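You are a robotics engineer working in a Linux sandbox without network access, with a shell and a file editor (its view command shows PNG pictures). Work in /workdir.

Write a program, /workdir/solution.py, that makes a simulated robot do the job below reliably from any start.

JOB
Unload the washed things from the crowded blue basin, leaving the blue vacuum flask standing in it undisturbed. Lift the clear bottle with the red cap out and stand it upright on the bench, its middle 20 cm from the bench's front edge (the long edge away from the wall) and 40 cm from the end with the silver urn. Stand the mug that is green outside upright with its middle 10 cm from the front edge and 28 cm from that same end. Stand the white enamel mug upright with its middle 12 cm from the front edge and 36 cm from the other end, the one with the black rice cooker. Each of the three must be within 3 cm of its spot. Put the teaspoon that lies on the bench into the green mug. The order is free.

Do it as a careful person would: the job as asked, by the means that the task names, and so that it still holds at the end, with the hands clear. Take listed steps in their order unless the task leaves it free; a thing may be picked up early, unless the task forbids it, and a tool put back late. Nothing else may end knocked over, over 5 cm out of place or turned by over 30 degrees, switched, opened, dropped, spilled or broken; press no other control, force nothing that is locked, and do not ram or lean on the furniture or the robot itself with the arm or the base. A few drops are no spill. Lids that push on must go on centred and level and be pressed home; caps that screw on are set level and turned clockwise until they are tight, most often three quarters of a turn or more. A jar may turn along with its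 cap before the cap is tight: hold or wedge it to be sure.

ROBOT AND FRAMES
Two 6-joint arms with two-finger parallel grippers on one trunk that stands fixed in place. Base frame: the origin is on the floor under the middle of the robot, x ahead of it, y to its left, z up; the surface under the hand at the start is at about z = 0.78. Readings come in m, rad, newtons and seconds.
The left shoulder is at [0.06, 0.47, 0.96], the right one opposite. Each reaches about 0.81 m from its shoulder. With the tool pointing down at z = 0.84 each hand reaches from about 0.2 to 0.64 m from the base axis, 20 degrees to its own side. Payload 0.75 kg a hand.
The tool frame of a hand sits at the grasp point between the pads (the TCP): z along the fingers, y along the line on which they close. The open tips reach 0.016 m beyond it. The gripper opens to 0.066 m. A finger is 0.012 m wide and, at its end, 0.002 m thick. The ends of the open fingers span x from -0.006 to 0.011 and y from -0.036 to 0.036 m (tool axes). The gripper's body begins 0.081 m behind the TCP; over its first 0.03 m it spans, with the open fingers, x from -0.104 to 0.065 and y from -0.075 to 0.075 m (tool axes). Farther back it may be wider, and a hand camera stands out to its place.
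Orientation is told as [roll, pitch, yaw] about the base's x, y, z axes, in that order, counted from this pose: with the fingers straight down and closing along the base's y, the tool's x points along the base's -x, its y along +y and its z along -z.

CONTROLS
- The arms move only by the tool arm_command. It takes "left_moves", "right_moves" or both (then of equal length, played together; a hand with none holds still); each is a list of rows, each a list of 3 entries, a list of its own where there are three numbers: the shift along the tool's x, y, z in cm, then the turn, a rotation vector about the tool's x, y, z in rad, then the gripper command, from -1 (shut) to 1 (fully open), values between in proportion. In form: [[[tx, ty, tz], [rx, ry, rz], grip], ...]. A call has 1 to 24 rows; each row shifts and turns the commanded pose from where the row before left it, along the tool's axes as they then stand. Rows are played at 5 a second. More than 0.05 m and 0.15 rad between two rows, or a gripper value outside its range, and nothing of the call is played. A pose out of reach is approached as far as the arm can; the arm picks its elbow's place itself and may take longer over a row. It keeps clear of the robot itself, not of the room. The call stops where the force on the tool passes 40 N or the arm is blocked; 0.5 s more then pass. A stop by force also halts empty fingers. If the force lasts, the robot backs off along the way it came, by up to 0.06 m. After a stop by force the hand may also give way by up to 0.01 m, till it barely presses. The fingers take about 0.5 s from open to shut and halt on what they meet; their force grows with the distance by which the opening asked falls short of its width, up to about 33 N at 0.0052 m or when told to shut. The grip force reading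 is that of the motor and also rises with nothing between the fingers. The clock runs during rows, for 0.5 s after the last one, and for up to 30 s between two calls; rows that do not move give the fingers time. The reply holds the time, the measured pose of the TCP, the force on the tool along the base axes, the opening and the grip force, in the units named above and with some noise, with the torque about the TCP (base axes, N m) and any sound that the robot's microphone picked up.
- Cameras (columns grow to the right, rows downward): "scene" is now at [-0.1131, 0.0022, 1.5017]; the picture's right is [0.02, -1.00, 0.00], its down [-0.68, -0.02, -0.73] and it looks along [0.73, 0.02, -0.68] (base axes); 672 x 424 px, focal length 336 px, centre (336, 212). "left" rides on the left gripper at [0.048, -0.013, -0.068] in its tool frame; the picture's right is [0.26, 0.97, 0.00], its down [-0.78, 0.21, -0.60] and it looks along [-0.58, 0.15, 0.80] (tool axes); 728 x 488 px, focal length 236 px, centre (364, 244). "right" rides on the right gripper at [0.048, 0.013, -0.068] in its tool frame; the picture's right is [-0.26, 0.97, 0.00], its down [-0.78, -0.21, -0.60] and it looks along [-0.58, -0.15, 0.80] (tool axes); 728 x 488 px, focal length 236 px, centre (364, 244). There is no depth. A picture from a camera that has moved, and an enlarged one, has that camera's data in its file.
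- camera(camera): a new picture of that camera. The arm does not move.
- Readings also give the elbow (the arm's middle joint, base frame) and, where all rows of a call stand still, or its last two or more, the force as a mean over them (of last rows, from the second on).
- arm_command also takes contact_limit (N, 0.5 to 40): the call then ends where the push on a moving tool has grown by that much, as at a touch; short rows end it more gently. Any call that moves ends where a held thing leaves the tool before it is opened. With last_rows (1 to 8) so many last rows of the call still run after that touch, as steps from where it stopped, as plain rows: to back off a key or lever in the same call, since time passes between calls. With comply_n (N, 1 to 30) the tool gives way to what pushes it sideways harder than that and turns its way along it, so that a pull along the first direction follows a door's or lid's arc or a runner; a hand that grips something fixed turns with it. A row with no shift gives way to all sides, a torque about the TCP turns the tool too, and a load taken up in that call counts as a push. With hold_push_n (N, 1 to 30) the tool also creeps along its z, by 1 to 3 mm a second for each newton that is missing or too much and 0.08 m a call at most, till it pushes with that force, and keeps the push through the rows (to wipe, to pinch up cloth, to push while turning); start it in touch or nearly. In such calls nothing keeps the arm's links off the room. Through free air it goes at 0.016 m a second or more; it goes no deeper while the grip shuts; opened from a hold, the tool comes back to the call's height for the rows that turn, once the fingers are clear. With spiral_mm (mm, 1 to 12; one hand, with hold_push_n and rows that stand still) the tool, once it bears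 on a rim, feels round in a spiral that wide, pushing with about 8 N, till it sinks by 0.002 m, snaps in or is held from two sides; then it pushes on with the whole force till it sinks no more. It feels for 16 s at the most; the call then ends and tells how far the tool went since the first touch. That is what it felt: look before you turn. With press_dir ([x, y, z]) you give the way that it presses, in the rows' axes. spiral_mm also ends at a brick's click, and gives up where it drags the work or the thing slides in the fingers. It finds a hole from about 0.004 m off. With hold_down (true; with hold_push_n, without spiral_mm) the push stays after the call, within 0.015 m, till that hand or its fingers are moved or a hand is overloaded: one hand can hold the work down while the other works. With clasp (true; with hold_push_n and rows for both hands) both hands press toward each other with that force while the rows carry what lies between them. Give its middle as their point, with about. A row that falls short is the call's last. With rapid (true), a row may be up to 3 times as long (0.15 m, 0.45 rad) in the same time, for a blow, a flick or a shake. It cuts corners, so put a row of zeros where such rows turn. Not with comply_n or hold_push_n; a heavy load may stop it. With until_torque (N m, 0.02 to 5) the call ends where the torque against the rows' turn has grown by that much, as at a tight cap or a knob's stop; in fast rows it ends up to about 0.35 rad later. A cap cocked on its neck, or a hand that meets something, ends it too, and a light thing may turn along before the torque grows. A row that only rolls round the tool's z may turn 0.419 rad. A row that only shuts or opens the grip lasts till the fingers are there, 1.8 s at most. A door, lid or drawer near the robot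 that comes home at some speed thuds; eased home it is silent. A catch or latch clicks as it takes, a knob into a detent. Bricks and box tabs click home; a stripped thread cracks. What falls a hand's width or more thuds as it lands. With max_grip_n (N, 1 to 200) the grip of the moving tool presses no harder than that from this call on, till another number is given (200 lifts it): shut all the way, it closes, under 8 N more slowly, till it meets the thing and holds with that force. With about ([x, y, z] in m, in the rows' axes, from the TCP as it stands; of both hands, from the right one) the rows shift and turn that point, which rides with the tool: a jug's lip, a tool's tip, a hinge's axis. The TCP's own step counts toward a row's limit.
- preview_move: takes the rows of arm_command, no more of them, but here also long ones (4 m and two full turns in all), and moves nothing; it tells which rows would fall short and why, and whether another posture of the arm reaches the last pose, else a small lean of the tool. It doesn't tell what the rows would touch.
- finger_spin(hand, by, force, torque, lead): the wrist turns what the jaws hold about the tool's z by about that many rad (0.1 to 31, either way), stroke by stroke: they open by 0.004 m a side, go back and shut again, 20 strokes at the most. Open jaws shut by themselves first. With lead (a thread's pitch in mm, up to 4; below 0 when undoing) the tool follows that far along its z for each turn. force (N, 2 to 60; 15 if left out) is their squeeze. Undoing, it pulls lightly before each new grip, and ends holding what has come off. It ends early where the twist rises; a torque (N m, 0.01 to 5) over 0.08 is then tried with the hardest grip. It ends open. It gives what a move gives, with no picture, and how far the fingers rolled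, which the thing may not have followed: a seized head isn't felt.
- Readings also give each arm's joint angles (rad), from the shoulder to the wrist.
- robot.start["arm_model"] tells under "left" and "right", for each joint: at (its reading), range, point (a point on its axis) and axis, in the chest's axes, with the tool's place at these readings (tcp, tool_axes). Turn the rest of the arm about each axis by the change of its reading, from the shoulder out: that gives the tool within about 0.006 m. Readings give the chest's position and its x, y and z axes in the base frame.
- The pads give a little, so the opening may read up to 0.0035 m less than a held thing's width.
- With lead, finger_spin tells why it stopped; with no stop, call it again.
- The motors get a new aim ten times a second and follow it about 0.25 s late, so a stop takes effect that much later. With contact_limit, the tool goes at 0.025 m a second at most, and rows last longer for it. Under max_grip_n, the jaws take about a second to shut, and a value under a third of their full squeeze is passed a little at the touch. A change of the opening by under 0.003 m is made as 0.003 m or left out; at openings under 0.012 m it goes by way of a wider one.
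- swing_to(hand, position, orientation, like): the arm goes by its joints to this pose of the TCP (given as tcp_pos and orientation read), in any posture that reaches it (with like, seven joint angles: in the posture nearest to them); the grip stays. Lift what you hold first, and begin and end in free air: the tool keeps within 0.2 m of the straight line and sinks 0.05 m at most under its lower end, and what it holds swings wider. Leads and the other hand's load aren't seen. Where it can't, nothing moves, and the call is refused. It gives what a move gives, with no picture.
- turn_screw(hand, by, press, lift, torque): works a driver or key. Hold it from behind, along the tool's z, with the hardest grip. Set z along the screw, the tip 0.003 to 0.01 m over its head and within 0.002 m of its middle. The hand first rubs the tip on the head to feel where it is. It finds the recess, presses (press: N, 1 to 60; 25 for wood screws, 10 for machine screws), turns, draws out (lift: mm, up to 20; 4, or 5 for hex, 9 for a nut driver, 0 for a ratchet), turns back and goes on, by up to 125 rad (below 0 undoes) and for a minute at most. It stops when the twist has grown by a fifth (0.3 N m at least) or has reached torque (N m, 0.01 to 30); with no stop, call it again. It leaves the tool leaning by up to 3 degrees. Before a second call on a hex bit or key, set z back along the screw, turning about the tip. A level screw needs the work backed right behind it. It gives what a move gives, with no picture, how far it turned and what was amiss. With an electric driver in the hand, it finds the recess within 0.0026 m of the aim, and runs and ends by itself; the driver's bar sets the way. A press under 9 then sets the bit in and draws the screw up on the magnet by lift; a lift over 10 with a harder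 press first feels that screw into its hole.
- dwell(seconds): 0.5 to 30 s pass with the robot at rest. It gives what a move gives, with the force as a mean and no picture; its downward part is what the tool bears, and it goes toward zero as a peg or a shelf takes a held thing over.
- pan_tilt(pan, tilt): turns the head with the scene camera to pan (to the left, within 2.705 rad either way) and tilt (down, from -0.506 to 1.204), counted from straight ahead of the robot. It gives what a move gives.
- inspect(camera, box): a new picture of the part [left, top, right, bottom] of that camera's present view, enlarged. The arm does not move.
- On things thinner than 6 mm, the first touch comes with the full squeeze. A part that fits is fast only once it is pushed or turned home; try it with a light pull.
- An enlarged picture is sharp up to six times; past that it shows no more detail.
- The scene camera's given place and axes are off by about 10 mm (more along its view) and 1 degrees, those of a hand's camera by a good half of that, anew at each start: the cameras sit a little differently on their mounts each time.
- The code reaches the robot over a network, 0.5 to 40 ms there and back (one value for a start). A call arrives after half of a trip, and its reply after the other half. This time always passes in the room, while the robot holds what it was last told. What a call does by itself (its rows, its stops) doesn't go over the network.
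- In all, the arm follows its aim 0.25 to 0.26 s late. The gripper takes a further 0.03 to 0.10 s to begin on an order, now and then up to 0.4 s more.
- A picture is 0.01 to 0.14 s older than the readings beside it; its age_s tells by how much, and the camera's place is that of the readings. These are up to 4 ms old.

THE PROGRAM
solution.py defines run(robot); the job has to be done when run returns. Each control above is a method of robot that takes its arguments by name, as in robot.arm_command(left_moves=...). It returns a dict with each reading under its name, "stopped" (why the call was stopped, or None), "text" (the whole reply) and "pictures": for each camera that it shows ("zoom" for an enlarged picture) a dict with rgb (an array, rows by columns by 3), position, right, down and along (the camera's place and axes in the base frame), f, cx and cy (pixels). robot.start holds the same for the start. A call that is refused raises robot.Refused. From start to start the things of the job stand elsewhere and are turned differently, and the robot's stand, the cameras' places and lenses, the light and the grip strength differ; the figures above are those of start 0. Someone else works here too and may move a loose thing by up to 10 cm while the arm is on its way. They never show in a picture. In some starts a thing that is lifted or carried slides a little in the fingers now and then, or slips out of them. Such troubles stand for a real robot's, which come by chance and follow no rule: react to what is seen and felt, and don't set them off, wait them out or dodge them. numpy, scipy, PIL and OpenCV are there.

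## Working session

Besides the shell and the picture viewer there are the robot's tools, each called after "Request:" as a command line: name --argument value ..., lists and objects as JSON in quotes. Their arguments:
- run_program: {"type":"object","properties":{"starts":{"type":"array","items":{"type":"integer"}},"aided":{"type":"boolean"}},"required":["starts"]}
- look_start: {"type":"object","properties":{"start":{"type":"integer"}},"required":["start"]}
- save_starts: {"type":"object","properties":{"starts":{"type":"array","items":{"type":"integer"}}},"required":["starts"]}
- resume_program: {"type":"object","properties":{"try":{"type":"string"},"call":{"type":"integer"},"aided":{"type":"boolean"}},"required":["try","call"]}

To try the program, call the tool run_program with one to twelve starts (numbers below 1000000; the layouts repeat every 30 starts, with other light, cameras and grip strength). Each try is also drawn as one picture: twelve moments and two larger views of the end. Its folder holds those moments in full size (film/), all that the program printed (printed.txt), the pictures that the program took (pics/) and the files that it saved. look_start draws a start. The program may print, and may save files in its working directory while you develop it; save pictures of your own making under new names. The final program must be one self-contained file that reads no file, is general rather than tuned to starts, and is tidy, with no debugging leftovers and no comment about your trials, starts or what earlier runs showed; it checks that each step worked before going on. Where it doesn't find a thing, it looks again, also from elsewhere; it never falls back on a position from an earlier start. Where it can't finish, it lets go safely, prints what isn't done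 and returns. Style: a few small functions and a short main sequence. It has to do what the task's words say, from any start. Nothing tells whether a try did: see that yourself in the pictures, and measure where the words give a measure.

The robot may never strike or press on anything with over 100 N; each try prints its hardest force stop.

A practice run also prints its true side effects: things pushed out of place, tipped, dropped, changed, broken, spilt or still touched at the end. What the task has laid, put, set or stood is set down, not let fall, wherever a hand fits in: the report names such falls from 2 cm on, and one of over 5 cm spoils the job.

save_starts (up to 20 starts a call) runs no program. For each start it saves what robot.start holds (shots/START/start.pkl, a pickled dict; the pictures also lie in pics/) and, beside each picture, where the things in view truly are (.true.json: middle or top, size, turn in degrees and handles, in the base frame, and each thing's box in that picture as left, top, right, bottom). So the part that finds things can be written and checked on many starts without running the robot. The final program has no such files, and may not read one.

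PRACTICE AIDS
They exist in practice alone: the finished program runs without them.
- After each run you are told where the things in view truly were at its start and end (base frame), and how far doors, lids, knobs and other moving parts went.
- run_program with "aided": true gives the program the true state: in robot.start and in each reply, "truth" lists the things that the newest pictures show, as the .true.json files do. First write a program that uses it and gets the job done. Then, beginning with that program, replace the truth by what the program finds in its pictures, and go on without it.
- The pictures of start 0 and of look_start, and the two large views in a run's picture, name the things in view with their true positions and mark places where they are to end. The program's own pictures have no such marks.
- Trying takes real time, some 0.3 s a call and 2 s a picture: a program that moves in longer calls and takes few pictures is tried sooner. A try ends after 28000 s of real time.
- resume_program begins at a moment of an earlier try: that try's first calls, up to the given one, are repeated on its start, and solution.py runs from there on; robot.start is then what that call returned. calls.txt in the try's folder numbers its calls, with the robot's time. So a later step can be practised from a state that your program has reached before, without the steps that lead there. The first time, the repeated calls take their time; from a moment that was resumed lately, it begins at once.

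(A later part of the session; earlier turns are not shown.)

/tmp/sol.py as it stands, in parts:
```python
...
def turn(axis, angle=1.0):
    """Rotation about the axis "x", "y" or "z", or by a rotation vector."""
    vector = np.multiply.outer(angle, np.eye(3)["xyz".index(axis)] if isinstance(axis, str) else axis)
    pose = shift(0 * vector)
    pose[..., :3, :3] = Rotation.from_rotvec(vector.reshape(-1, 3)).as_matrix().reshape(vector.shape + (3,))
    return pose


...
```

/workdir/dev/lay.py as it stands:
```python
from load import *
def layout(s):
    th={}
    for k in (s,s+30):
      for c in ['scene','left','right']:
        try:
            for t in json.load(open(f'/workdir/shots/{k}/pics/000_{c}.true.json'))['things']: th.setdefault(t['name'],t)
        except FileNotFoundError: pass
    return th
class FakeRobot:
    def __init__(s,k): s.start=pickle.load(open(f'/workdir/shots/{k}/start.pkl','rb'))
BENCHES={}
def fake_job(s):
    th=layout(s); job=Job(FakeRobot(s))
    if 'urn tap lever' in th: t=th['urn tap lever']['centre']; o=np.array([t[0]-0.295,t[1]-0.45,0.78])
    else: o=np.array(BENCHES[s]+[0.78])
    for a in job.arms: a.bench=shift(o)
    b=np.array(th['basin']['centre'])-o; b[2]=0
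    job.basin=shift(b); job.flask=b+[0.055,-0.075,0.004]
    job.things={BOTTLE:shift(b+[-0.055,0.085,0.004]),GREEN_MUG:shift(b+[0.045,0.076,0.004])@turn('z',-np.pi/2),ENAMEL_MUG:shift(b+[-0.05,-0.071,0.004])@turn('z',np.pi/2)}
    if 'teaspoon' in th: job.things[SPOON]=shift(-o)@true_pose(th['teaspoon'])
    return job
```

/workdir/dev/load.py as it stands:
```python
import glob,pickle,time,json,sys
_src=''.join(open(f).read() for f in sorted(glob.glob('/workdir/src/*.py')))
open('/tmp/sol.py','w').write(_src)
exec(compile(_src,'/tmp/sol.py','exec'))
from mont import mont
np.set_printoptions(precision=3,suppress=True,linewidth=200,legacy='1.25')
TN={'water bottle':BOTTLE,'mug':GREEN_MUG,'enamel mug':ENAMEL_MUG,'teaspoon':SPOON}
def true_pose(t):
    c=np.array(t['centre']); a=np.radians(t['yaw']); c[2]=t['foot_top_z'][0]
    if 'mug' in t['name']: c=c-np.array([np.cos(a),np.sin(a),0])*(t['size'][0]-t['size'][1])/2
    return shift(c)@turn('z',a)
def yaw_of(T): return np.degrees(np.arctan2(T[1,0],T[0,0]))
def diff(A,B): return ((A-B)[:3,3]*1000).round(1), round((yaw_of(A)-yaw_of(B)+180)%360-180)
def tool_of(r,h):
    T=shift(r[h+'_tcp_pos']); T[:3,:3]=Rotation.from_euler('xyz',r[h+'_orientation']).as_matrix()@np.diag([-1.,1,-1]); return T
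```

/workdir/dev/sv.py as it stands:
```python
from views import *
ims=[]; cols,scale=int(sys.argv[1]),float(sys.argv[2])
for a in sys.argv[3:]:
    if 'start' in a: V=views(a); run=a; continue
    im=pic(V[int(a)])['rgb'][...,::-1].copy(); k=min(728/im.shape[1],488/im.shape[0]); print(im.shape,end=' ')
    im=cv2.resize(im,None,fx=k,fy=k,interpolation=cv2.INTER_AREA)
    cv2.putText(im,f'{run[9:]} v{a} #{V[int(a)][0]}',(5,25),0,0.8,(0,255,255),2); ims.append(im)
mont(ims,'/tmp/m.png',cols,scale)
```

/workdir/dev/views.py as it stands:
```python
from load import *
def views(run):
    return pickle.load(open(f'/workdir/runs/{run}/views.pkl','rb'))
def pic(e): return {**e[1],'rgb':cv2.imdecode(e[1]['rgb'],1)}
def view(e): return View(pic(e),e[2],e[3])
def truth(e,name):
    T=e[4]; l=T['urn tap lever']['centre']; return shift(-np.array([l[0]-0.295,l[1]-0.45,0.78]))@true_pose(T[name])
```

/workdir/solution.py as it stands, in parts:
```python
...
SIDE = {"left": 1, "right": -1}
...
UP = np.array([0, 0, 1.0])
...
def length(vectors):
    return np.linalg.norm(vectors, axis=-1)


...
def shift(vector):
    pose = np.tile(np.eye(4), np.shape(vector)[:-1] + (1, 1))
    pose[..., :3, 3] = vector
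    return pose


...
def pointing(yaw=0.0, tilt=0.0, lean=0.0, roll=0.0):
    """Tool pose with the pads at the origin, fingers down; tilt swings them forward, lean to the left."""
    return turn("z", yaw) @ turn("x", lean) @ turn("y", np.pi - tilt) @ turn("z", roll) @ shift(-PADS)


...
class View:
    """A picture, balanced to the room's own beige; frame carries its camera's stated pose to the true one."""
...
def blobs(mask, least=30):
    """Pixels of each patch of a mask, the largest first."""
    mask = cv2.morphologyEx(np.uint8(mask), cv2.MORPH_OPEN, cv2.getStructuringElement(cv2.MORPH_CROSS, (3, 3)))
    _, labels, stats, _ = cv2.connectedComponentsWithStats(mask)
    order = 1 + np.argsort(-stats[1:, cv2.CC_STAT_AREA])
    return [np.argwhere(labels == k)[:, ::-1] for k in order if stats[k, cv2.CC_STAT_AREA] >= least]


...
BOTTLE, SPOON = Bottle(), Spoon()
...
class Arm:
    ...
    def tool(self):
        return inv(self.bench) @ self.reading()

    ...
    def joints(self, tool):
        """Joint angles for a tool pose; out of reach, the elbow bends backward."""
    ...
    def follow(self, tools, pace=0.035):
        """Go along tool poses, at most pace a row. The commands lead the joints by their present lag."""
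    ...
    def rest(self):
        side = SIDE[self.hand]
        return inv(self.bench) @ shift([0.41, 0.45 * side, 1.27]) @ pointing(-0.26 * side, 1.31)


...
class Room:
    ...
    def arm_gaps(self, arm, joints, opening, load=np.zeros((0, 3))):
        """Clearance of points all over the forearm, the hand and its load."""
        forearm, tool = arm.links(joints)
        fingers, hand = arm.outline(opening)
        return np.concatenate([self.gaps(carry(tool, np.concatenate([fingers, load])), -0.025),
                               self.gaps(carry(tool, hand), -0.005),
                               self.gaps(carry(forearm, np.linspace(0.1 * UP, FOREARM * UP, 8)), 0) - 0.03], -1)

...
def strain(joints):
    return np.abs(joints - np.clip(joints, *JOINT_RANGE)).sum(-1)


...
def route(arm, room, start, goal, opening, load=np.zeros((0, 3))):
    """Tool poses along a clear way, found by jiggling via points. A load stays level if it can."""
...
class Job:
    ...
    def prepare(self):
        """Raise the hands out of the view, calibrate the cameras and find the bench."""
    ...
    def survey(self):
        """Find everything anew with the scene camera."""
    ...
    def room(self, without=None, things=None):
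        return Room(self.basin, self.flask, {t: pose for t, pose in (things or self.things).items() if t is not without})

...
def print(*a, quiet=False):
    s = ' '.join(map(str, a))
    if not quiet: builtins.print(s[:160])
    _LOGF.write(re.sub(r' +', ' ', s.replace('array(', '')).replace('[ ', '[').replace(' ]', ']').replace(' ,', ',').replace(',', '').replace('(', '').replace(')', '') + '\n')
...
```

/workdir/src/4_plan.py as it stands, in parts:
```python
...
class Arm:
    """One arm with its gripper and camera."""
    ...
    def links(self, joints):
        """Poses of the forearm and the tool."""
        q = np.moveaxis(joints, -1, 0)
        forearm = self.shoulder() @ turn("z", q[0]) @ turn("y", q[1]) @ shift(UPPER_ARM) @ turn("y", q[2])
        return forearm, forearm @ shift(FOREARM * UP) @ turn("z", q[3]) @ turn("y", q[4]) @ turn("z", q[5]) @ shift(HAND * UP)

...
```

Request:
run_program --starts '[0,5,7,3]' --aided true

```text
start 0: the program ran to its end; ended at 334 s after 168 calls; force stops 0; side effects: none; picture: runs/009_start0/film.png
truly, at the start (base frame, m): water bottle middle [0.365, 0.062, 0.889], turned 180.0 degrees; mug middle [0.465, 0.034, 0.831], turned -90.0 degrees; enamel mug middle [0.37, -0.078, 0.824], turned 90.0 degrees; teaspoon middle [0.261, 0.243, 0.787], turned -95.0 degrees; vacuum flask middle [0.475, -0.098, 0.91], turned 180.0 degrees; flask cup middle [0.475, -0.098, 1.016], turned 180.0 degrees; basin middle [0.42, -0.023, 0.855], turned -90.0 degrees; urn tap lever middle [0.52, 0.45, 0.953], turned to 0.0 degrees (shut 0.0, open 60.0); water jug middle [0.685, 0.107, 0.885], turned -90.0 degrees; urn lid middle [0.676, 0.45, 1.187], turned -90.0 degrees; urn heat dial middle [0.567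, 0.51, 0.831], turned to 180.0 degrees (shut 180.0, open 0.0); urn middle [0.651, 0.45, 0.975], turned -90.0 degrees
truly, at the end (base frame, m): water bottle middle [0.423, 0.249, 0.885], turned 179.0 degrees; tea bench top [0.535, 0.0, 0.78], turned -90.0 degrees; mug middle [0.331, 0.363, 0.827], turned -24.0 degrees; enamel mug middle [0.37, -0.078, 0.824], turned 90.0 degrees; teaspoon middle [0.326, 0.39, 0.851], turned -124.0 degrees; vacuum flask middle [0.475, -0.098, 0.91], turned 180.0 degrees; urn lid middle [0.676, 0.45, 1.187], turned -90.0 degrees; urn tap lever middle [0.52, 0.45, 0.953], turned to 0.0 degrees (shut 0.0, open 60.0); rice cooker lid middle [0.648, -0.45, 0.995], turned -90.0 degrees; flask cup middle [0.475, -0.098, 1.016], turned 180.0 degrees
truly, parts that move: urn tap lever turns from 0 (shut) to 60 (open) degrees: 0 at the start, 0 to 0 on the way, 0 at the end; urn heat dial turns from 180 (shut) to 0 (open) degrees: 180 at the start, 180 to 180 on the way, 180 at the end; rice cooker heat dial turns from 210 (shut) to 0 (open) degrees: 210 at the start, 210 to 210 on the way, 210 at the end
the left hand does not see the teaspoon where it was
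the left hand does not see the teaspoon where it was
the left hand does not see the teaspoon where it was
the left hand does not see the teaspoon where it was
the left hand does not see the teaspoon where it was
the left hand does not see the teaspoon where it was
the left hand does not see the teaspoon where it was
the left hand does not see the teaspoon where it was
the left hand does not see the teaspoon where it was
Not done: teaspoon, enamel mug

start 5: the program ran to its end; ended at 450 s after 253 calls; force stops 1, the hardest at 40 N; side effects: none; picture: runs/009_start5/film.png
truly, at the start (base frame, m): water bottle middle [0.415, 0.059, 0.889], turned 180.0 degrees; tea bench top [0.585, -0.05, 0.78], turned -90.0 degrees; mug middle [0.515, 0.031, 0.831], turned -90.0 degrees; enamel mug middle [0.42, -0.081, 0.824], turned 90.0 degrees; teaspoon middle [0.36, 0.214, 0.787], turned 180.0 degrees; vacuum flask middle [0.525, -0.101, 0.91], turned 180.0 degrees; flask cup middle [0.525, -0.101, 1.016], turned 180.0 degrees; basin middle [0.47, -0.026, 0.855], turned -90.0 degrees; urn tap lever middle [0.57, 0.4, 0.953], turned to 0.0 degrees (shut 0.0, open 60.0)
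truly, at the end (base frame, m): water bottle middle [0.473, 0.209, 0.885], turned -150.0 degrees; tea bench top [0.585, -0.05, 0.78], turned -90.0 degrees; mug middle [0.367, 0.305, 0.827], turned -73.0 degrees; enamel mug middle [0.42, -0.081, 0.824], turned 90.0 degrees; teaspoon middle [0.38, 0.366, 0.847], turned 62.0 degrees; vacuum flask middle [0.525, -0.101, 0.91], turned 180.0 degrees; urn lid middle [0.726, 0.4, 1.187], turned -90.0 degrees; urn tap lever middle [0.57, 0.4, 0.953], turned to 0.0 degrees (shut 0.0, open 60.0); rice cooker lid middle [0.698, -0.5, 0.995], turned -90.0 degrees
truly, parts that move: urn tap lever turns from 0 (shut) to 60 (open) degrees: 0 at the start, 0 to 0 on the way, 0 at the end; urn heat dial turns from 180 (shut) to 0 (open) degrees: 180 at the start, 180 to 180 on the way, 180 at the end
the left hand sees the teaspoon 1.7 cm from where it was
the left hand sees the teaspoon 3.2 cm from where it was
the left arm stopped in row 5 (left hand): the force on the tool passed its limit at 40 N (the readings are from after the stop); the commanded pose is now the 
the left arm stopped in row 8 (left hand): the held thing left the tool; the commanded pose is now the measured one
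the left hand sees the teaspoon 2.8 cm from where it was
the left hand sees the teaspoon 1.2 cm from where it was
the left hand sees the teaspoon 1.4 cm from where it was
the left arm stopped in row 4 (left hand): the held thing left the tool; the commanded pose is now the measured one
Not done: enamel mug

start 7: the program ran to its end; ended at 441 s after 230 calls; force stops 0; side effects: none; picture: runs/009_start7/film.png
truly, at the start (base frame, m): water bottle middle [0.415, 0.009, 0.889], turned 180.0 degrees; tea bench top [0.585, -0.05, 0.78], turned -90.0 degrees; mug middle [0.515, -0.019, 0.831], turned -90.0 degrees; enamel mug middle [0.42, -0.131, 0.824], turned 90.0 degrees; teaspoon middle [0.475, 0.134, 0.787], turned 180.0 degrees; vacuum flask middle [0.525, -0.151, 0.91], turned 180.0 degrees; flask cup middle [0.525, -0.151, 1.016], turned 180.0 degrees; basin middle [0.47, -0.076, 0.855], turned -90.0 degrees
truly, at the end (base frame, m): water bottle middle [0.479, 0.183, 0.885], turned -165.0 degrees; tea bench top [0.585, -0.05, 0.78], turned -90.0 degrees; mug middle [0.367, 0.296, 0.827], turned -79.0 degrees; enamel mug middle [0.42, -0.131, 0.824], turned 90.0 degrees; teaspoon middle [0.388, 0.32, 0.853], turned 41.0 degrees; vacuum flask middle [0.525, -0.151, 0.91], turned 180.0 degrees; urn lid middle [0.726, 0.4, 1.187], turned -90.0 degrees; urn tap lever middle [0.57, 0.4, 0.953], turned to 0.0 degrees (shut 0.0, open 60.0); flask cup middle [0.525, -0.151, 1.016], turned 180.0 degrees; rice cooker lid middle [0.698, -0.5, 0.995], turned -90.0 degrees
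truly, parts that move: urn tap lever turns from 0 (shut) to 60 (open) degrees: 0 at the start, 0 to 0 on the way, 0 at the end; urn heat dial turns from 180 (shut) to 0 (open) degrees: 180 at the start, 180 to 180 on the way, 180 at the end
the left hand sees the green mug 1.7 cm from where it was
the left hand sees the teaspoon 1.9 cm from where it was
the fingers missed the teaspoon
the left hand does not see the teaspoon where it was
the left hand does not see the teaspoon where it was
the left hand does not see the teaspoon where it was
the left hand does not see the teaspoon where it was
the left hand does not see the teaspoon where it was
Not done: teaspoon, enamel mug

start 3: the program ran to its end; ended at 526 s after 323 calls; force stops 8, the hardest at 40 N; side effects: none; picture: runs/009_start3/film.png
truly, at the start (base frame, m): water bottle middle [0.465, -0.004, 0.889], turned 180.0 degrees; tea bench top [0.635, -0.05, 0.78], turned -90.0 degrees; mug middle [0.565, -0.032, 0.831], turned -90.0 degrees; enamel mug middle [0.47, -0.144, 0.824], turned 90.0 degrees; teaspoon middle [0.388, 0.135, 0.787], turned -167.0 degrees; vacuum flask middle [0.575, -0.164, 0.91], turned -180.0 degrees; flask cup middle [0.575, -0.164, 1.016], turned 180.0 degrees; basin middle [0.52, -0.089, 0.855], turned -90.0 degrees; urn tap lever middle [0.62, 0.4, 0.953], turned to 0.0 degrees (shut 0.0, open 60.0)
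truly, at the end (base frame, m): water bottle middle [0.536, 0.195, 0.885], turned -148.0 degrees; tea bench top [0.635, -0.05, 0.78], turned -90.0 degrees; mug middle [0.418, 0.312, 0.827], turned -80.0 degrees; enamel mug middle [0.47, -0.144, 0.824], turned 90.0 degrees; teaspoon middle [0.435, 0.347, 0.853], turned -95.0 degrees; vacuum flask middle [0.575, -0.164, 0.91], turned -180.0 degrees; urn tap lever middle [0.62, 0.4, 0.953], turned to 0.0 degrees (shut 0.0, open 60.0); urn lid middle [0.776, 0.4, 1.187], turned -90.0 degrees; flask cup middle [0.575, -0.164, 1.016], turned -180.0 degrees; rice cooker lid middle [0.748, -0.5, 0.995], turned -90.0 degrees
truly, parts that move: urn tap lever turns from 0 (shut) to 60 (open) degrees: 0 at the start, 0 to 0 on the way, 0 at the end; urn heat dial turns from 180 (shut) to 0 (open) degrees: 180 at the start, 180 to 180 on the way, 180 at the end
the left arm stopped in row 10 (left hand): the force on the tool passed its limit at 40 N (the readings are from after the stop); the commanded pose is now the
the left arm stopped in row 11 (left hand): the force on the tool passed its limit at 40 N (the readings are from after the stop); the commanded pose is now the
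the left arm stopped in row 2 (left hand): the force on the tool passed its limit at 40 N (the readings are from after the stop); the commanded pose is now the 
the left arm stopped in row 2 (left hand): the force on the tool passed its limit at 40 N (the readings are from after the stop); the commanded pose is now the 
the left arm stopped in row 3 (left hand): the force on the tool passed its limit at 40 N (the readings are from after the stop); the commanded pose is now the 
the left arm stopped in row 13 (left hand): the force on the tool passed its limit at 40 N (the readings are from after the stop); the commanded pose is now the
the left arm stopped in row 3 (left hand): the force on the tool passed its limit at 40 N (the readings are from after the stop); the commanded pose is now the 
the left arm stopped in row 9 (left hand): the force on the tool passed its limit at 40 N (the readings are from after the stop); the commanded pose is now the 
Not done: enamel mug
```

```bash
cd /workdir && cat runs/009_start*/log.txt | grep -E "steps|grip 0 " | tr -d "'" | cut -c1-130; echo; grep -B2 -A0 "arm_command" runs/009_start3/log.txt | cut -c1-110 | head -40; sed -n 1,3p runs/009_start3/calls.txt | cut -c1-300
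```

```text
#22 grip 0 0.0306 [6.0 -21.8 0.2]
#36 steps [213.9/2 212.0/0 211.0/0 208.6/1 205.9/0 203.6/0 202.8/1 203.2/4]
#55 grip 0 0.0042 [-1.8 2.6 4.5]
#64 steps [99.3/5 97.2/4 95.3/4 94.5/8 93.9/10]
#84 steps [23.1/6 21.0/6 20.0/6 17.7/7 16.9/14]
#88 grip 0 0.0074 [-1.8 0.9 -3.0]
#27 steps [23.1/6 21.7/5 19.2/6 17.4/6 16.2/6 15.7/10 15.6/13]
#31 grip 0 0.0065 [4.5 -7.2 0.2]
#45 steps [27.6/6 25.5/6 23.5/6 21.7/7 19.8/6 16.6/6 15.6/7 15.5/10]
#63 grip 0 0.0287 [-10.2 10.6 0.7]
#83 grip 0 0.0308 [-8.8 5.7 1.3]
#106 grip 0 0.0298 [-7.6 16.0 0.9]
#128 grip 0 0.0292 [-9.7 15.0 0.5]
#143 steps [213.9/3 212.3/2 210.2/2 208.4/1 205.6/1 204.3/1 202.4/1 202.3/1 202.1/4]
#160 grip 0 0.0056 [1.8 -4.0 5.1]
#184 grip 0 0.0054 [0.3 -0.2 1.6]
#206 grip 0 0.0036 [20.6 -21.6 0.3]
#230 grip 0 0.006 [6.4 -8.2 -0.1]
#255 grip 0 0.0065 [-4.7 8.1 5.1]
#282 grip 0 0.0036 [20.0 -21.2 7.8]
#289 steps [103.0/4 102.0/9 101.0/12]
#309 steps [22.4/6 21.1/6 19.2/6 17.4/8 17.2/12]
#313 grip 0 0.0075 [8.0 0.5 -0.3]
#47 steps [23.3/6 21.1/7 19.4/6 18.3/10 18.2/13]
#51 grip 0 0.0066 [5.7 -10.5 -0.9]
#63 steps [28.6/6 26.9/7 25.8/6 23.6/6 22.1/6 19.9/7 17.9/6 16.1/12 16.0/13]
#82 grip 0 0.0311 [8.1 -17.6 0.3]
#94 steps [214.9/2 213.2/1 211.0/0 209.3/1 207.4/1 205.5/4 205.4/4 205.4/6]
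#112 grip 0 0.0049 [20.0 -25.2 -0.9]
#132 grip 0 0.0048 [-8.8 9.8 0.1]
#153 grip 0 0.005 [-0.5 1.3 -0.4]
#161 steps [99.0/5 98.2/9 97.7/8 97.1/11]
#214 steps [22.9/7 21.0/6 18.5/7 16.8/7 15.0/7 14.5/14 14.5/19]
#218 grip 0 0.0076 [-2.9 0.7 0.5]
#240 steps [22.9/6 21.0/7 19.0/7 17.2/6 16.0/9 15.9/13]
#244 grip 0 0.0083 [-1.3 -1.5 0.1]
#25 steps [27.7/22 27.7/26 27.7/30]
#29 grip 0 0.0016 [-10.7 7.2 4.4]
#44 steps [26.2/6 24.7/7 22.3/7 20.5/5 18.4/6 16.3/6 15.3/7 14.2/10 14.0/15]
#61 grip 0 0.0301 [16.6 -11.9 1.3]
#72 steps [213.7/2 211.8/2 210.8/1 210.1/3 210.0/4]
#102 grip 0 0.0053 [5.8 -8.3 8.1]
#115 steps [99.4/6 97.7/6 95.3/5 94.2/6 93.2/8 92.8/12]
#141 steps [23.7/7 21.6/7 20.4/7 17.6/6 17.3/19]
#145 grip 0 0.0013 [-2.4 -1.8 -4.4]
#163 steps [20.7/5 19.3/5 18.7/7 18.5/10]
#167 grip 0 0.0021 [-1.3 -0.2 7.4]

#63 grip 0 0.0287 [-10.2 10.6 0.7]
#65 go [0.14 0.049 0.238] err [0.4 -1.7 -4.8 0.2 0.7 0.1] op 0.0287
 #66 arm_command ['stopped in row 10 left hand: the force on the tool passed its limit at 40 N the readings ar
--
#83 grip 0 0.0308 [-8.8 5.7 1.3]
#86 go [0.126 0.057 0.238] err [0.8 0.1 -2.6 0.1 -0. -0.1] op 0.0308
 #87 arm_command ['stopped in row 11 left hand: the force on the tool passed its limit at 40 N the readings ar
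--
#105 go [0.127 0.052 0.202] err [1. 0.7 -2.5 -0.1 0.2 0.2] op 0.0658
#106 grip 0 0.0298 [-7.6 16.0 0.9]
 #109 arm_command ['stopped in row 2 left hand: the force on the tool passed its limit at 40 N the readings ar
--
#159 go [0.208 0.021 0.098] err [0.8 -1.7 0.6 0. 0.2 0.] op 0.036
#160 grip 0 0.0056 [1.8 -4.0 5.1]
 #162 arm_command ['stopped in row 2 left hand: the force on the tool passed its limit at 40 N the readings ar
--
#183 go [0.207 0.025 0.095] err [-0.7 -0.1 -2.3 -0. 0.3 -0.1] op 0.0355
#184 grip 0 0.0054 [0.3 -0.2 1.6]
 #187 arm_command ['stopped in row 3 left hand: the force on the tool passed its limit at 40 N the readings ar
--
#206 grip 0 0.0036 [20.6 -21.6 0.3]
#209 go [0.192 0.066 0.117] err [0.9 0.3 -4.2 -0.5 0.4 0.2] op 0.0036
 #210 arm_command ['stopped in row 13 left hand: the force on the tool passed its limit at 40 N the readings a
--
#230 grip 0 0.006 [6.4 -8.2 -0.1]
#233 go [0.163 0.012 0.118] err [-1.4 0.1 -0. 0.1 0.5 0.2] op 0.006
 #234 arm_command ['stopped in row 3 left hand: the force on the tool passed its limit at 40 N the readings ar
--
#255 grip 0 0.0065 [-4.7 8.1 5.1]
#257 go [0.179 0.007 0.118] err [-1.9 -0.5 -3.7 -0.2 1. 0.7] op 0.0048
 #258 arm_command ['stopped in row 9 left hand: the force on the tool passed its limit at 40 N the readings ar
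1 0.8 s swing_to
2 6.1 s arm_command
3 6.8 s arm_command
```

```bash
cd /workdir && grep -E "tea|arm_command" runs/009_start5/log.txt | grep -vE "find teaspoon 0\.[345]" | cut -c1-150 | head -60
```

```text
#13 v4 find teaspoon 0.93 [0.086 0.264 0.] 180 true [0.085 0.264 0.] 180.0 0
#13 MOVE teaspoon left cost 0.048 grip [-0.012 -0. 0.017] z[-0.57 0. -0.82] y[0. -1. -0.] place [0.085 0.53 0.] -135 cpu 4.5
#17 v7 CLOSE teaspoon 0.79 [0.091 0.248 0.] 172 true [0.085 0.264 0.] 180.0 0
the left hand sees the teaspoon 1.7 cm from where it was
#24 v8 find teaspoon 0.94 [0.086 0.264 0.] 180 true [0.085 0.264 0.] 180.0 0
#24 MOVE teaspoon left cost 0.048 grip [-0.012 -0. 0.017] z[-0.57 0. -0.82] y[0. -1. -0.] place [0.085 0.53 0.] -135 cpu 4.1
#27 v11 CLOSE teaspoon 0.79 [0.094 0.248 0.] 172 true [0.085 0.264 0.] 180.0 0
#29 v12 CLOSE teaspoon 0.4 [0.113 0.246 0.] -27 true [0.085 0.264 0.] 180.0 0
the left hand sees the teaspoon 3.2 cm from where it was
#36 v13 find teaspoon 0.93 [0.086 0.264 0.] 180 true [0.085 0.264 0.] 180.0 0
#36 MOVE teaspoon left cost 0.048 grip [-0.012 -0. 0.017] z[-0.57 0. -0.82] y[0. -1. -0.] place [0.085 0.53 0.] -135 cpu 3.8
#39 v16 CLOSE teaspoon 0.74 [0.086 0.265 0.] 172 true [0.085 0.264 0.] 180.0 0
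#41 v17 CLOSE teaspoon 0.47 [0.082 0.266 0.] 172 true [0.085 0.264 0.] 180.0 0
#71 v18 find teaspoon 0.99 [0.081 0.517 0.] -129 true [0.083 0.518 0.] -129.0 0
#102 v24 find teaspoon 0.99 [0.082 0.518 0.] -129 true [0.083 0.518 0.] -129.0 0
 #114 arm_command ['stopped in row 5 left hand: the force on the tool passed its limit at 40 N the readings are from after the stop; the commanded pos
#123 v29 find teaspoon 0.98 [0.082 0.518 0.] -129 true [0.083 0.518 0.] -129.0 0
 #134 arm_command ['stopped in row 8 left hand: the held thing left the tool; the commanded pose is now the measured one']
#144 v34 find teaspoon 0.98 [0.081 0.517 0.] -129 true [0.083 0.518 0.] -129.0 0
#168 v39 find teaspoon 0.99 [0.082 0.518 0.] -129 true [0.083 0.518 0.] -129.0 0
#168 MOVE teaspoon left cost 0.025 grip [-0.047 -0. 0.017] z[0.12 0. -0.99] y[0. -1. 0.] place [0.101 0.385 0.08] -136 cpu 0.5
#172 v42 CLOSE teaspoon 0.77 [0.095 0.543 0.] -134 true [0.083 0.518 0.] -129.0 0
the left hand sees the teaspoon 2.8 cm from where it was
#179 v43 find teaspoon 0.99 [0.082 0.518 0.] -129 true [0.083 0.518 0.] -129.0 0
#179 MOVE teaspoon left cost 0.025 grip [-0.047 -0. 0.017] z[0.12 0. -0.99] y[0. -1. 0.] place [0.101 0.385 0.08] -136 cpu 0.5
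#182 v46 CLOSE teaspoon 0.77 [0.095 0.543 0.] -134 true [0.083 0.518 0.] -129.0 0
#184 v47 CLOSE teaspoon 0.44 [0.072 0.511 0.] -134 true [0.083 0.518 0.] -129.0 0
the left hand sees the teaspoon 1.2 cm from where it was
#190 v48 find teaspoon 0.99 [0.082 0.518 0.] -129 true [0.083 0.518 0.] -129.0 0
#190 MOVE teaspoon left cost 0.025 grip [-0.047 -0. 0.017] z[0.12 0. -0.99] y[0. -1. 0.] place [0.101 0.385 0.08] -136 cpu 0.6
#193 v51 CLOSE teaspoon 0.51 [0.081 0.522 0.] -134 true [0.083 0.518 0.] -129.0 0
#195 v52 CLOSE teaspoon 0.43 [0.073 0.507 0.] -134 true [0.083 0.518 0.] -129.0 0
the left hand sees the teaspoon 1.4 cm from where it was
#201 v53 find teaspoon 0.98 [0.082 0.518 0.] -129 true [0.083 0.518 0.] -129.0 0
#201 MOVE teaspoon left cost 0.025 grip [-0.047 -0. 0.017] z[0.12 0. -0.99] y[0. -1. 0.] place [0.101 0.385 0.08] -136 cpu 0.5
#204 v56 CLOSE teaspoon 0.5 [0.08 0.516 0.] -134 true [0.083 0.518 0.] -129.0 0
#206 v57 CLOSE teaspoon 0.45 [0.075 0.509 0.] -134 true [0.083 0.518 0.] -129.0 0
 #219 arm_command ['stopped in row 4 left hand: the held thing left the tool; the commanded pose is now the measured one']
#228 v58 find teaspoon 0.97 [0.089 0.537 0.] -122 true [0.09 0.538 -0.001] -123.0 5
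#228 MOVE teaspoon left cost 0.025 grip [-0.042 0. 0.017] z[0.12 0. -0.99] y[0. 1. 0.] place [0.097 0.388 0.08] -121 cpu 0.6
#231 v61 CLOSE teaspoon 0.81 [0.092 0.545 0.] -128 true [0.09 0.538 -0.001] -123.0 5
#233 v62 CLOSE teaspoon 0.67 [0.089 0.537 0.] -128 true [0.09 0.538 -0.001] -123.0 5
```

```bash
cd /workdir && grep -vE "find (teaspoon|bottle|enamel)|route" runs/009_start5/log.txt | awk -F'[# ]' '{n=($2==""?$3:$2)} (n>=110&&n<=123)||(n>=131&&n<=144)||(n>=217&&n<=220)' | cut -c1-130; sed -n '112,114p;132,134p;218,219p' runs/009_start5/calls.txt; grep "find teaspoon 0.[6-9]" runs/009_start0/log.txt | tail -2;  grep "find teaspoon 0.[6-9]" runs/009_start7/log.txt | tail -2; grep -E "tea" runs/009_start7/log.txt | grep -v "find teaspoon 0.[34]"| head -5; python dev/sv.py 3 0.6 009_start5 11 12 46 47 009_start7 4 7
```

```text
#111 go [0.203 0.108 0.1] err [-0.8 1.4 -5.6 0.4 0.2 0.1] op 0.036
#112 grip 0 0.0049 [20.0 -25.2 -0.9]
#113 go [0.203 0.108 0.118] err [-3.5 -2.4 -0.2 0. 0.5 -0.1] op 0.0049
 #114 arm_command ['stopped in row 5 left hand: the force on the tool passed its limit at 40 N the readings are from after the sto
#116 grip 0.036 0.0358 [-12.8 16.6 -2.4]
#117 go [0.191 0.104 0.153] err [-1.5 -0.2 -5. 0. 0.2 0.] op 0.0358
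#118 go [0.182 0.101 0.197] err [-0. 2. 1.5 0.1 -0. -0.2] op 0.0358
#123 v29 find green mug 0.49 [0.25 0.099 0.] -88 true [0.242 0.097 0.004] -83.0 0
#123 v30 find green mug 0.88 [0.243 0.096 0.004] -84 true [0.242 0.097 0.004] -83.0 0
#123 MOVE green mug left cost 0.013 grip [0.027 -0.027 0.088] z[0.19 0.25 -0.95] y[0.79 -0.61 0.] place [0.098 0.379 0.] -75 cpu 0
#123 grip 0.036 0.0358 [10.1 1.3 11.9]
#131 go [0.22 0.067 0.1] err [0.6 0.8 -0.3 0.2 -0.1 -0.] op 0.0358
#132 grip 0 0.0048 [-8.8 9.8 0.1]
#133 go [0.22 0.067 0.117] err [-0.7 -1.8 0.4 -0.5 0.3 -0.] op 0.0046
 #134 arm_command ['stopped in row 8 left hand: the held thing left the tool; the commanded pose is now the measured one']
#136 grip 0.036 0.036 [6.2 -7.2 6.7]
#137 go [0.186 0.064 0.193] err [-0.7 0. -9.1 0.6 0.8 -0.2] op 0.036
#138 go [0.177 0.07 0.236] err [1.3 0.7 0.6 0.1 -0.3 0.1] op 0.036
#144 v34 find green mug 0.49 [0.223 0.078 0.] -84 true [0.215 0.077 0.004] -80.0 0
#144 v35 find green mug 0.82 [0.216 0.075 0.004] -80 true [0.215 0.077 0.004] -80.0 0
#144 MOVE green mug left cost 0.010 grip [-0.008 -0.038 0.089] z[0.13 0.09 -0.99] y[0.26 0.96 0.12] place [0.098 0.379 0.] -75 cpu
#144 grip 0.036 0.036 [11.1 1.1 9.7]
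#217 go [0.115 0.551 0.016] err [-0.9 0.3 -1.2 -0.1 0.4 0.1] op 0.03
#218 grip 0 0.0076 [-2.9 0.7 0.5]
 #219 arm_command ['stopped in row 4 left hand: the held thing left the tool; the commanded pose is now the measured one']
112 190.9 s arm_command
113 192.2 s arm_command
114 193.6 s arm_command
132 229.7 s arm_command
133 230.8 s arm_command
134 233.4 s arm_command
218 386.8 s arm_command
219 388.8 s arm_command
#155 v48 find teaspoon 0.68 [0.166 0.45 0.] -134 true [0.101 0.39 0.003] -124.0 68
#163 v52 find teaspoon 0.68 [0.166 0.45 0.] -134 true [0.101 0.39 0.003] -124.0 68
#213 v50 find teaspoon 0.69 [0.198 0.432 0.] 33 true [0.112 0.37 0.009] 39.0 59
#223 v54 find teaspoon 0.68 [0.198 0.433 0.] 38 true [0.112 0.37 0.01] 40.0 58
#13 v4 find teaspoon 0.71 [0.196 0.191 0.] 180 true [0.2 0.184 0.] 180.0 0
#13 v5 find teaspoon 0.69 [0.193 0.191 0.004] 180 true [0.2 0.184 0.] 180.0 0
#13 v6 find teaspoon 0.5 [0.183 -0.453 0.] 172 true [0.2 0.184 0.] 180.0 0
#13 MOVE teaspoon left cost 0.085 grip [0.008 -0.004 0.016] z[0. 0.47 -0.88] y[0. -0.88 -0.47] place [0.085 0.53 0.] 0 cpu 5.6
#17 v7 CLOSE teaspoon 0.68 [0.202 0.192 0.] -176 true [0.2 0.184 0.] 180.0 0
(488, 728, 3) (488, 728, 3) (488, 728, 3) (488, 728, 3) (424, 672, 3) (488, 728, 3) 
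```

View /tmp/m.png

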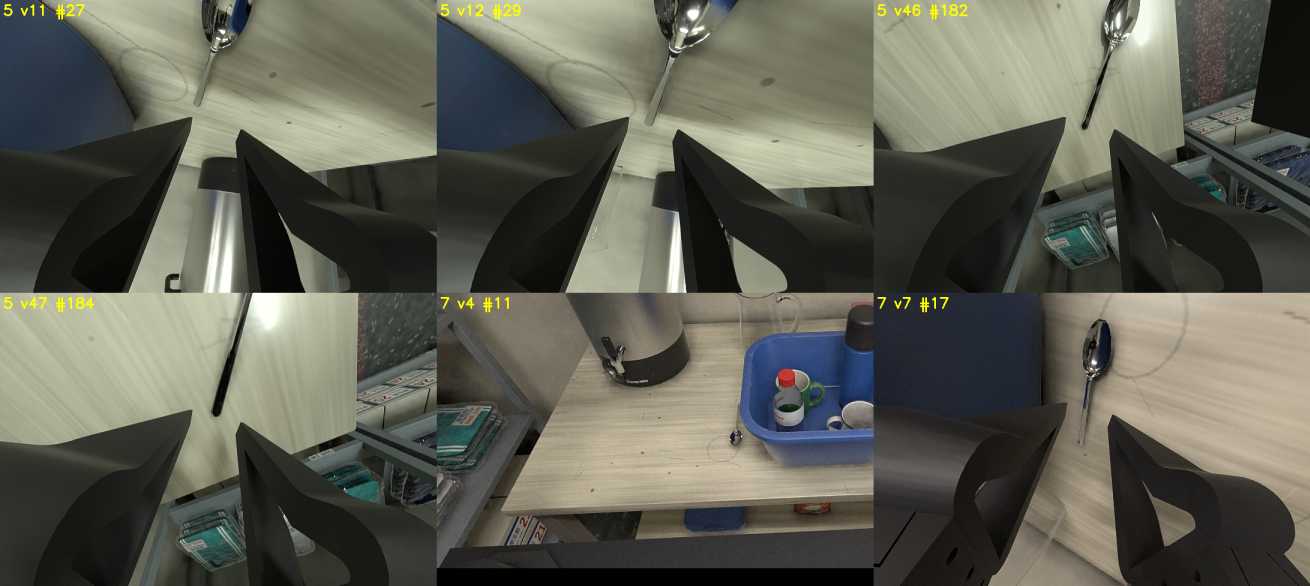

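```bash
cd /workdir
cat > dev/exp3.py <<'E'


def run(robot):
    import pickle
    job = Job(robot); job.prepare(); job.survey(); room = job.room(); rng = np.random.default_rng(1)
    T = {t['name']: t for t in robot.camera(camera='scene')['truth']}
    cap = job.things[BOTTLE][:3, 3] + 0.2 * UP; out = []
    for arm, count in zip(job.arms, (26, 14)):
        side = SIDE[arm.hand]; n = 6000
        P = rng.uniform([-0.02, -0.1, 0.07], [0.25, 0.55, 0.4], (n, 3)) * [1, side, 1]
        tools = shift(P) @ pointing(rng.uniform(-np.pi, np.pi, n), rng.uniform(0, 1.3, n), 0.0, rng.uniform(-np.pi, np.pi, n))
        q = arm.joints(tools)
        c = (inv(tools) @ np.append(cap, 1))[:, :3] - [0.048, -0.013 * side, -0.068]
        c = c @ np.array([[0.26 * side, 0.97, 0], [-0.78, 0.21 * side, -0.6], [-0.58, 0.15 * side, 0.8]]).T
        u, v = c[:, 0] / c[:, 2], c[:, 1] / c[:, 2]
        ok = (strain(q) == 0) & (q[:, 2] > 0.75) & (c[:, 2] > 0.1) & (np.abs(u) < 1.0) & (v > -0.85) & (v < -0.3) & (length(P - cap) > 0.16)
        tools, q = tools[ok], q[ok]
        ok = room.arm_gaps(arm, q, 0.066).min(1) > 0.055
        tools, q = list(tools[ok][:count]), None
        while tools:
            k = np.argmin([length(arm.joints(t) - arm.joints(arm.tool())) for t in tools]); goal = tools.pop(k)
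            try: arm.follow(route(arm, room, arm.tool(), goal, 0.066))
            except Trouble as e: print(e); continue
            r = robot.camera(camera=arm.hand); p = r['pictures'][arm.hand]
            for t in r['truth']: T[t['name']] = t
            red = blobs(View(p, arm.beige).red, 15)
            out.append(dict(hand=arm.hand, reply={k: v for k, v in arm.reply.items() if k != 'pictures'}, command=arm.command, mount=arm.mount, red=red[:4], cam={k: v for k, v in p.items() if k != 'rgb'}, bottle=T['water bottle']['centre']))
        arm.follow(route(arm, room, arm.tool(), arm.rest(), 0.066))
    pickle.dump((out, job.arms[0].bench, cap, T), open('cal.pkl', 'wb'))
E
cat src/*.py dev/exp3.py > solution.py
```

```text
(no output)
```

Request:
run_program --starts '[5,7,3]' --aided true

```text
start 5: the program ran to its end; ended at 264 s after 108 calls; force stops 0; side effects: none; picture: runs/010_start5/film.png
truly, at the start (base frame, m): water bottle middle [0.415, 0.059, 0.889], turned 180.0 degrees; tea bench top [0.585, -0.05, 0.78], turned -90.0 degrees; mug middle [0.515, 0.031, 0.831], turned -90.0 degrees; enamel mug middle [0.42, -0.081, 0.824], turned 90.0 degrees; teaspoon middle [0.36, 0.214, 0.787], turned 180.0 degrees; vacuum flask middle [0.525, -0.101, 0.91], turned 180.0 degrees; flask cup middle [0.525, -0.101, 1.016], turned 180.0 degrees; basin middle [0.47, -0.026, 0.855], turned -90.0 degrees; urn tap lever middle [0.57, 0.4, 0.953], turned to 0.0 degrees (shut 0.0, open 60.0)
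truly, at the end (base frame, m): water bottle middle [0.415, 0.059, 0.889], turned 180.0 degrees; tea bench top [0.585, -0.05, 0.78], turned -90.0 degrees; mug middle [0.515, 0.031, 0.831], turned -90.0 degrees; enamel mug middle [0.42, -0.081, 0.824], turned 90.0 degrees; teaspoon middle [0.36, 0.214, 0.787], turned 180.0 degrees; vacuum flask middle [0.525, -0.101, 0.91], turned 180.0 degrees; urn lid middle [0.726, 0.4, 1.187], turned -90.0 degrees; urn tap lever middle [0.57, 0.4, 0.953], turned to 0.0 degrees (shut 0.0, open 60.0); rice cooker lid middle [0.698, -0.5, 0.995], turned -90.0 degrees
truly, parts that move: urn tap lever turns from 0 (shut) to 60 (open) degrees: 0 at the start, 0 to 0 on the way, 0 at the end; urn heat dial turns from 180 (shut) to 0 (open) degrees: 180 at the start, 180 to 180 on the way, 180 at the end; rice cooker heat dial turns from 210 (shut) to 0 (open) degrees: 210 at the start, 210 to 210 on the way, 210 at the end

start 7: the program ran to its end; ended at 248 s after 107 calls; force stops 0; side effects: none; picture: runs/010_start7/film.png
truly, at the start (base frame, m): water bottle middle [0.415, 0.009, 0.889], turned 180.0 degrees; tea bench top [0.585, -0.05, 0.78], turned -90.0 degrees; mug middle [0.515, -0.019, 0.831], turned -90.0 degrees; enamel mug middle [0.42, -0.131, 0.824], turned 90.0 degrees; teaspoon middle [0.475, 0.134, 0.787], turned 180.0 degrees; vacuum flask middle [0.525, -0.151, 0.91], turned 180.0 degrees; flask cup middle [0.525, -0.151, 1.016], turned 180.0 degrees; basin middle [0.47, -0.076, 0.855], turned -90.0 degrees
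truly, at the end (base frame, m): water bottle middle [0.415, 0.009, 0.889], turned 180.0 degrees; tea bench top [0.585, -0.05, 0.78], turned -90.0 degrees; mug middle [0.515, -0.019, 0.831], turned -90.0 degrees; enamel mug middle [0.42, -0.131, 0.824], turned 90.0 degrees; teaspoon middle [0.475, 0.134, 0.787], turned 180.0 degrees; vacuum flask middle [0.525, -0.151, 0.91], turned 180.0 degrees; urn lid middle [0.726, 0.4, 1.187], turned -90.0 degrees; urn tap lever middle [0.57, 0.4, 0.953], turned to 0.0 degrees (shut 0.0, open 60.0); flask cup middle [0.525, -0.151, 1.016], turned 180.0 degrees; rice cooker lid middle [0.698, -0.5, 0.995], turned -90.0 degrees
truly, parts that move: urn tap lever turns from 0 (shut) to 60 (open) degrees: 0 at the start, 0 to 0 on the way, 0 at the end; urn heat dial turns from 180 (shut) to 0 (open) degrees: 180 at the start, 180 to 180 on the way, 180 at the end; rice cooker heat dial turns from 210 (shut) to 0 (open) degrees: 210 at the start, 210 to 210 on the way, 210 at the end

start 3: the program ran to its end; ended at 223 s after 101 calls; force stops 0; side effects: none; picture: runs/010_start3/film.png
truly, at the start (base frame, m): water bottle middle [0.465, -0.004, 0.889], turned 180.0 degrees; tea bench top [0.635, -0.05, 0.78], turned -90.0 degrees; mug middle [0.565, -0.032, 0.831], turned -90.0 degrees; enamel mug middle [0.47, -0.144, 0.824], turned 90.0 degrees; teaspoon middle [0.388, 0.135, 0.787], turned -167.0 degrees; vacuum flask middle [0.575, -0.164, 0.91], turned -180.0 degrees; flask cup middle [0.575, -0.164, 1.016], turned 180.0 degrees; basin middle [0.52, -0.089, 0.855], turned -90.0 degrees; urn tap lever middle [0.62, 0.4, 0.953], turned to 0.0 degrees (shut 0.0, open 60.0)
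truly, at the end (base frame, m): water bottle middle [0.465, -0.004, 0.889], turned 180.0 degrees; mug middle [0.565, -0.032, 0.831], turned -90.0 degrees; enamel mug middle [0.47, -0.144, 0.824], turned 90.0 degrees; teaspoon middle [0.388, 0.135, 0.787], turned -167.0 degrees; vacuum flask middle [0.575, -0.164, 0.91], turned -180.0 degrees; urn tap lever middle [0.62, 0.4, 0.953], turned to 0.0 degrees (shut 0.0, open 60.0); urn lid middle [0.776, 0.4, 1.187], turned -90.0 degrees; flask cup middle [0.575, -0.164, 1.016], turned 180.0 degrees
truly, parts that move: urn tap lever turns from 0 (shut) to 60 (open) degrees: 0 at the start, 0 to 0 on the way, 0 at the end; urn heat dial turns from 180 (shut) to 0 (open) degrees: 180 at the start, 180 to 180 on the way, 180 at the end; rice cooker heat dial turns from 210 (shut) to 0 (open) degrees: 210 at the start, 210 to 210 on the way, 210 at the end
```

```bash
cd /workdir && cat > dev/t_cal2.py <<'E'
from lay import *
def load(s,h):
    out,bench,cap,T=pickle.load(open(f'/workdir/runs/010_start{s}/cal.pkl','rb'))
    arm=Arm(FakeRobot(0),h); D=[]
    for o in out:
        if o['hand']!=h or not o['red']: continue
        tool=tool_of(o['reply'],h); c=o['cam']; C=shift(c['position']); C[:3,:3]=np.column_stack([c[k] for k in('right','down','along')])
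        E=shift(o['mount'])@inv(tool)@C; X=np.array(o['bottle'])+[0,0,0.096]
        l=(inv(tool@E)@np.append(X,1))[:3]; cen=np.array([c['cx'],c['cy']])-0.5; u=cen+c['f']*l[:2]/l[2]
        b=min(o['red'],key=lambda b:length(b.mean(0)-u))
        if length(b.mean(0)-u)>45: continue
        q=arm.joints(tool); D.append((q,E,(b.mean(0)-cen)/c['f'],X,np.sign(arm.joints(o['command'])-q),l[2]))
    return arm,[np.array(x) for x in zip(*D)],bench,cap
if __name__=='__main__':
  for s in (5,7,3):
    for h in SIDE:
        arm,(Q,E,U,X,S,Z),bench,cap=load(s,h)
        # gravity torque proxies: height change of hand COM per joint
        def hz(Q):
            f,t=arm.links(Q); return 0.7*(t@[-0.015,0,-0.11,1])[:,2]+0.8*(f@[0,0,0.2,1])[:,2]+0.7*f[:,2,3]
        G=np.stack([(hz(Q+1e-4*np.eye(6)[k])-hz(Q))/1e-4*9.8 for k in range(6)],1)
        def res(p,mode):
            q=Q+p[:6]
            if 'g' in mode: q=q-p[12:18]*G
            if 'b' in mode: q=q-p[18:24]*np.tanh(G/0.05)
            if 's' in mode: q=q-p[24:30]*S
            C=arm.links(q)[1]@E@turn(p[6:9])@shift(p[9:12]); l=(inv(C)@np.append(X[0],1))[:,:3]
            return np.concatenate([((l[:,:2]/l[:,2:]*(1+p[30])-U)*Z[:,None]).ravel()/0.001,p[:6]/0.05,p[6:9]/0.01,p[9:12]/0.001,p[12:]/0.03])
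        print(s,h,len(Q),'raw rms',res(np.zeros(31),'')[:2*len(Q)].std().round(1))
        for mode in ('','g','gb','gs'):
            f=least_squares(res,np.zeros(31),args=(mode,),loss='soft_l1',x_scale=0.01); r=f.fun[:2*len(Q)]; d=np.degrees(f.x).round(1)
            print('  ',mode.ljust(3),'rms %.1f med %.1f'%(r.std(),np.median(np.abs(r))),d[:6],d[6:9],'f',f.x[30].round(3),*([d[12:18]] if 'g' in mode else []),*([d[18:24]] if 'b' in mode else []),*([d[24:30]] if 's' in mode else []))
E
python dev/t_cal2.py
```

```text
5 left 25 raw rms 17.8
       rms 0.8 med 0.5 [ 1.5 -0.  -0.1 -2.2  2.2 -2.9] [0.3 0.4 0.2] f 0.0
   g   rms 0.6 med 0.4 [ 1.5  0.4 -0.2 -2.2  2.3 -2.9] [0.3 0.4 0.2] f -0.003 [-0.  -0.1 -0.  -0.1 -0.3  0.3]
   gb  rms 0.6 med 0.4 [ 1.5  0.1 -0.2 -2.1  2.3 -2.9] [0.3 0.3 0.2] f 0.003 [ 0.  -0.1 -0.  -0.1 -0.3 -0. ] [-0.   0.4 -0.1 -0.  -0.  -0. ]
   gs  rms 0.6 med 0.4 [ 1.5  0.5 -0.6 -2.1  2.3 -2.9] [0.4 0.3 0.2] f 0.001 [-0.  -0.1  0.1 -0.2 -0.4  0.4] [-0.  -0.  -0.   0.1 -0.   0.1]
5 right 14 raw rms 28.6
       rms 0.6 med 0.3 [-1.1 -0.1  0.   4.  -1.   1.4] [0.3 0.1 0.4] f 0.002
   g   rms 0.4 med 0.3 [-1.1 -0.8 -0.7  4.1 -1.2  1.5] [0.3 0.1 0.3] f 0.004 [-0.   0.1  0.3  0.2 -0.3 -0.3]
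   gb  rms 0.4 med 0.2 [-1.1 -0.6 -0.6  4.1 -1.1  1.6] [0.3 0.1 0.2] f 0.004 [ 0.   0.1  0.3  0.4 -0.5 -0. ] [ 0.  -0.2 -0.2 -0.   0.1 -0.1]
   gs  rms 0.3 med 0.2 [-1.1 -0.6 -0.6  4.1 -1.2  1.5] [0.3 0.1 0.3] f 0.004 [ 0.   0.1  0.3  0.4 -0.3 -0. ] [-0.  -0.  -0.  -0.1 -0.  -0. ]
7 left 23 raw rms 23.1
       rms 2.6 med 0.8 [-0.9  0.4 -0.4  3.8  1.2 -0.3] [0.8 0.  0. ] f 0.008
   g   rms 2.3 med 0.6 [-0.9  1.2 -1.9  3.9  1.4 -0.4] [ 0.7 -0.  -0. ] f 0.005 [ 0.  -0.1  0.3 -0.2 -0.5  1. ]
   gb  rms 2.1 med 0.6 [-1.   1.4 -1.7  3.9  1.4 -0.5] [ 0.6 -0.  -0.1] f 0.004 [-0.  -0.1  0.4  0.3 -0.5  0. ] [-0.  -0.2 -0.5 -0.2 -0.   0.4]
   gs  rms 2.1 med 0.7 [-0.9  0.9 -2.4  3.8  1.3 -0.4] [ 0.7 -0.  -0. ] f 0.006 [-0.  -0.1  0.5  0.1 -0.5  1.8] [ 0.   0.1  0.  -0.1 -0.1  0. ]
7 right 14 raw rms 16.9
       rms 0.9 med 0.4 [ 0.3  0.2 -0.   1.1 -2.3  0.6] [-0.   0.2  0.4] f -0.001
   g   rms 0.5 med 0.3 [ 0.3 -0.  -0.1  1.2 -2.4  0.9] [0.1 0.2 0.4] f -0.001 [ 0.  -0.   0.1  0.7 -0.4 -1. ]
   gb  rms 0.5 med 0.3 [ 0.3 -0.1 -0.3  1.2 -2.3  1.1] [0.  0.2 0.2] f -0.001 [-0.   0.   0.1  0.5 -0.7 -0.3] [ 0.  -0.  -0.1  0.   0.1 -0.2]
   gs  rms 0.4 med 0.3 [ 0.3 -0.2  0.2  1.3 -2.5  0.8] [0.  0.3 0.3] f -0.002 [-0.  -0.   0.1  0.8 -0.5 -0.9] [-0.  -0.1  0.  -0.1  0.  -0.2]
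3 left 25 raw rms 17.0
       rms 1.0 med 0.5 [-0.9  0.2 -0.   2.9  0.1 -2.2] [ 0.4  0.  -0. ] f -0.006
   g   rms 0.8 med 0.3 [-0.9  0.6 -0.6  3.1  0.1 -2.2] [ 0.3  0.  -0.1] f -0.006 [-0.  -0.   0.1 -0.5 -0.4  1. ]
   gb  rms 0.8 med 0.4 [-0.9  0.4 -0.7  3.1  0.1 -2.2] [ 0.3  0.  -0.1] f -0.007 [ 0.  -0.   0.2 -0.3 -0.4  0.2] [-0.   0.2 -0.2 -0.1 -0.   0.1]
   gs  rms 0.7 med 0.3 [-0.9  0.7 -0.7  3.1  0.1 -2.2] [ 0.3  0.  -0.1] f -0.006 [ 0.  -0.   0.1 -0.4 -0.4  0.5] [ 0. -0.  0. -0.  0.  0.]
3 right 14 raw rms 16.3
       rms 0.6 med 0.3 [-1.5  0.  -0.5  2.3  2.6 -0.3] [0.2 0.1 0.2] f 0.002
   g   rms 0.5 med 0.3 [-1.4  0.7 -0.8  2.2  2.7 -0.2] [0.1 0.1 0.2] f -0.001 [ 0.  -0.1  0.  -0.1 -0.3  0.1]
   gb  rms 0.4 med 0.2 [-1.4  0.5 -0.6  2.2  2.7 -0.2] [0.1 0.1 0.2] f -0.002 [-0.  -0.1  0.  -0.3 -0.6 -0.2] [ 0.   0.2 -0.2  0.   0.1  0.1]
   gs  rms 0.4 med 0.3 [-1.5 -0.3 -1.1  2.2  2.6  0.1] [0.1 0.1 0.2] f 0.001 [ 0.   0.1  0.2 -0.3 -0.6  0.1] [-0.   0.1 -0.1  0.   0.   0.2]
```

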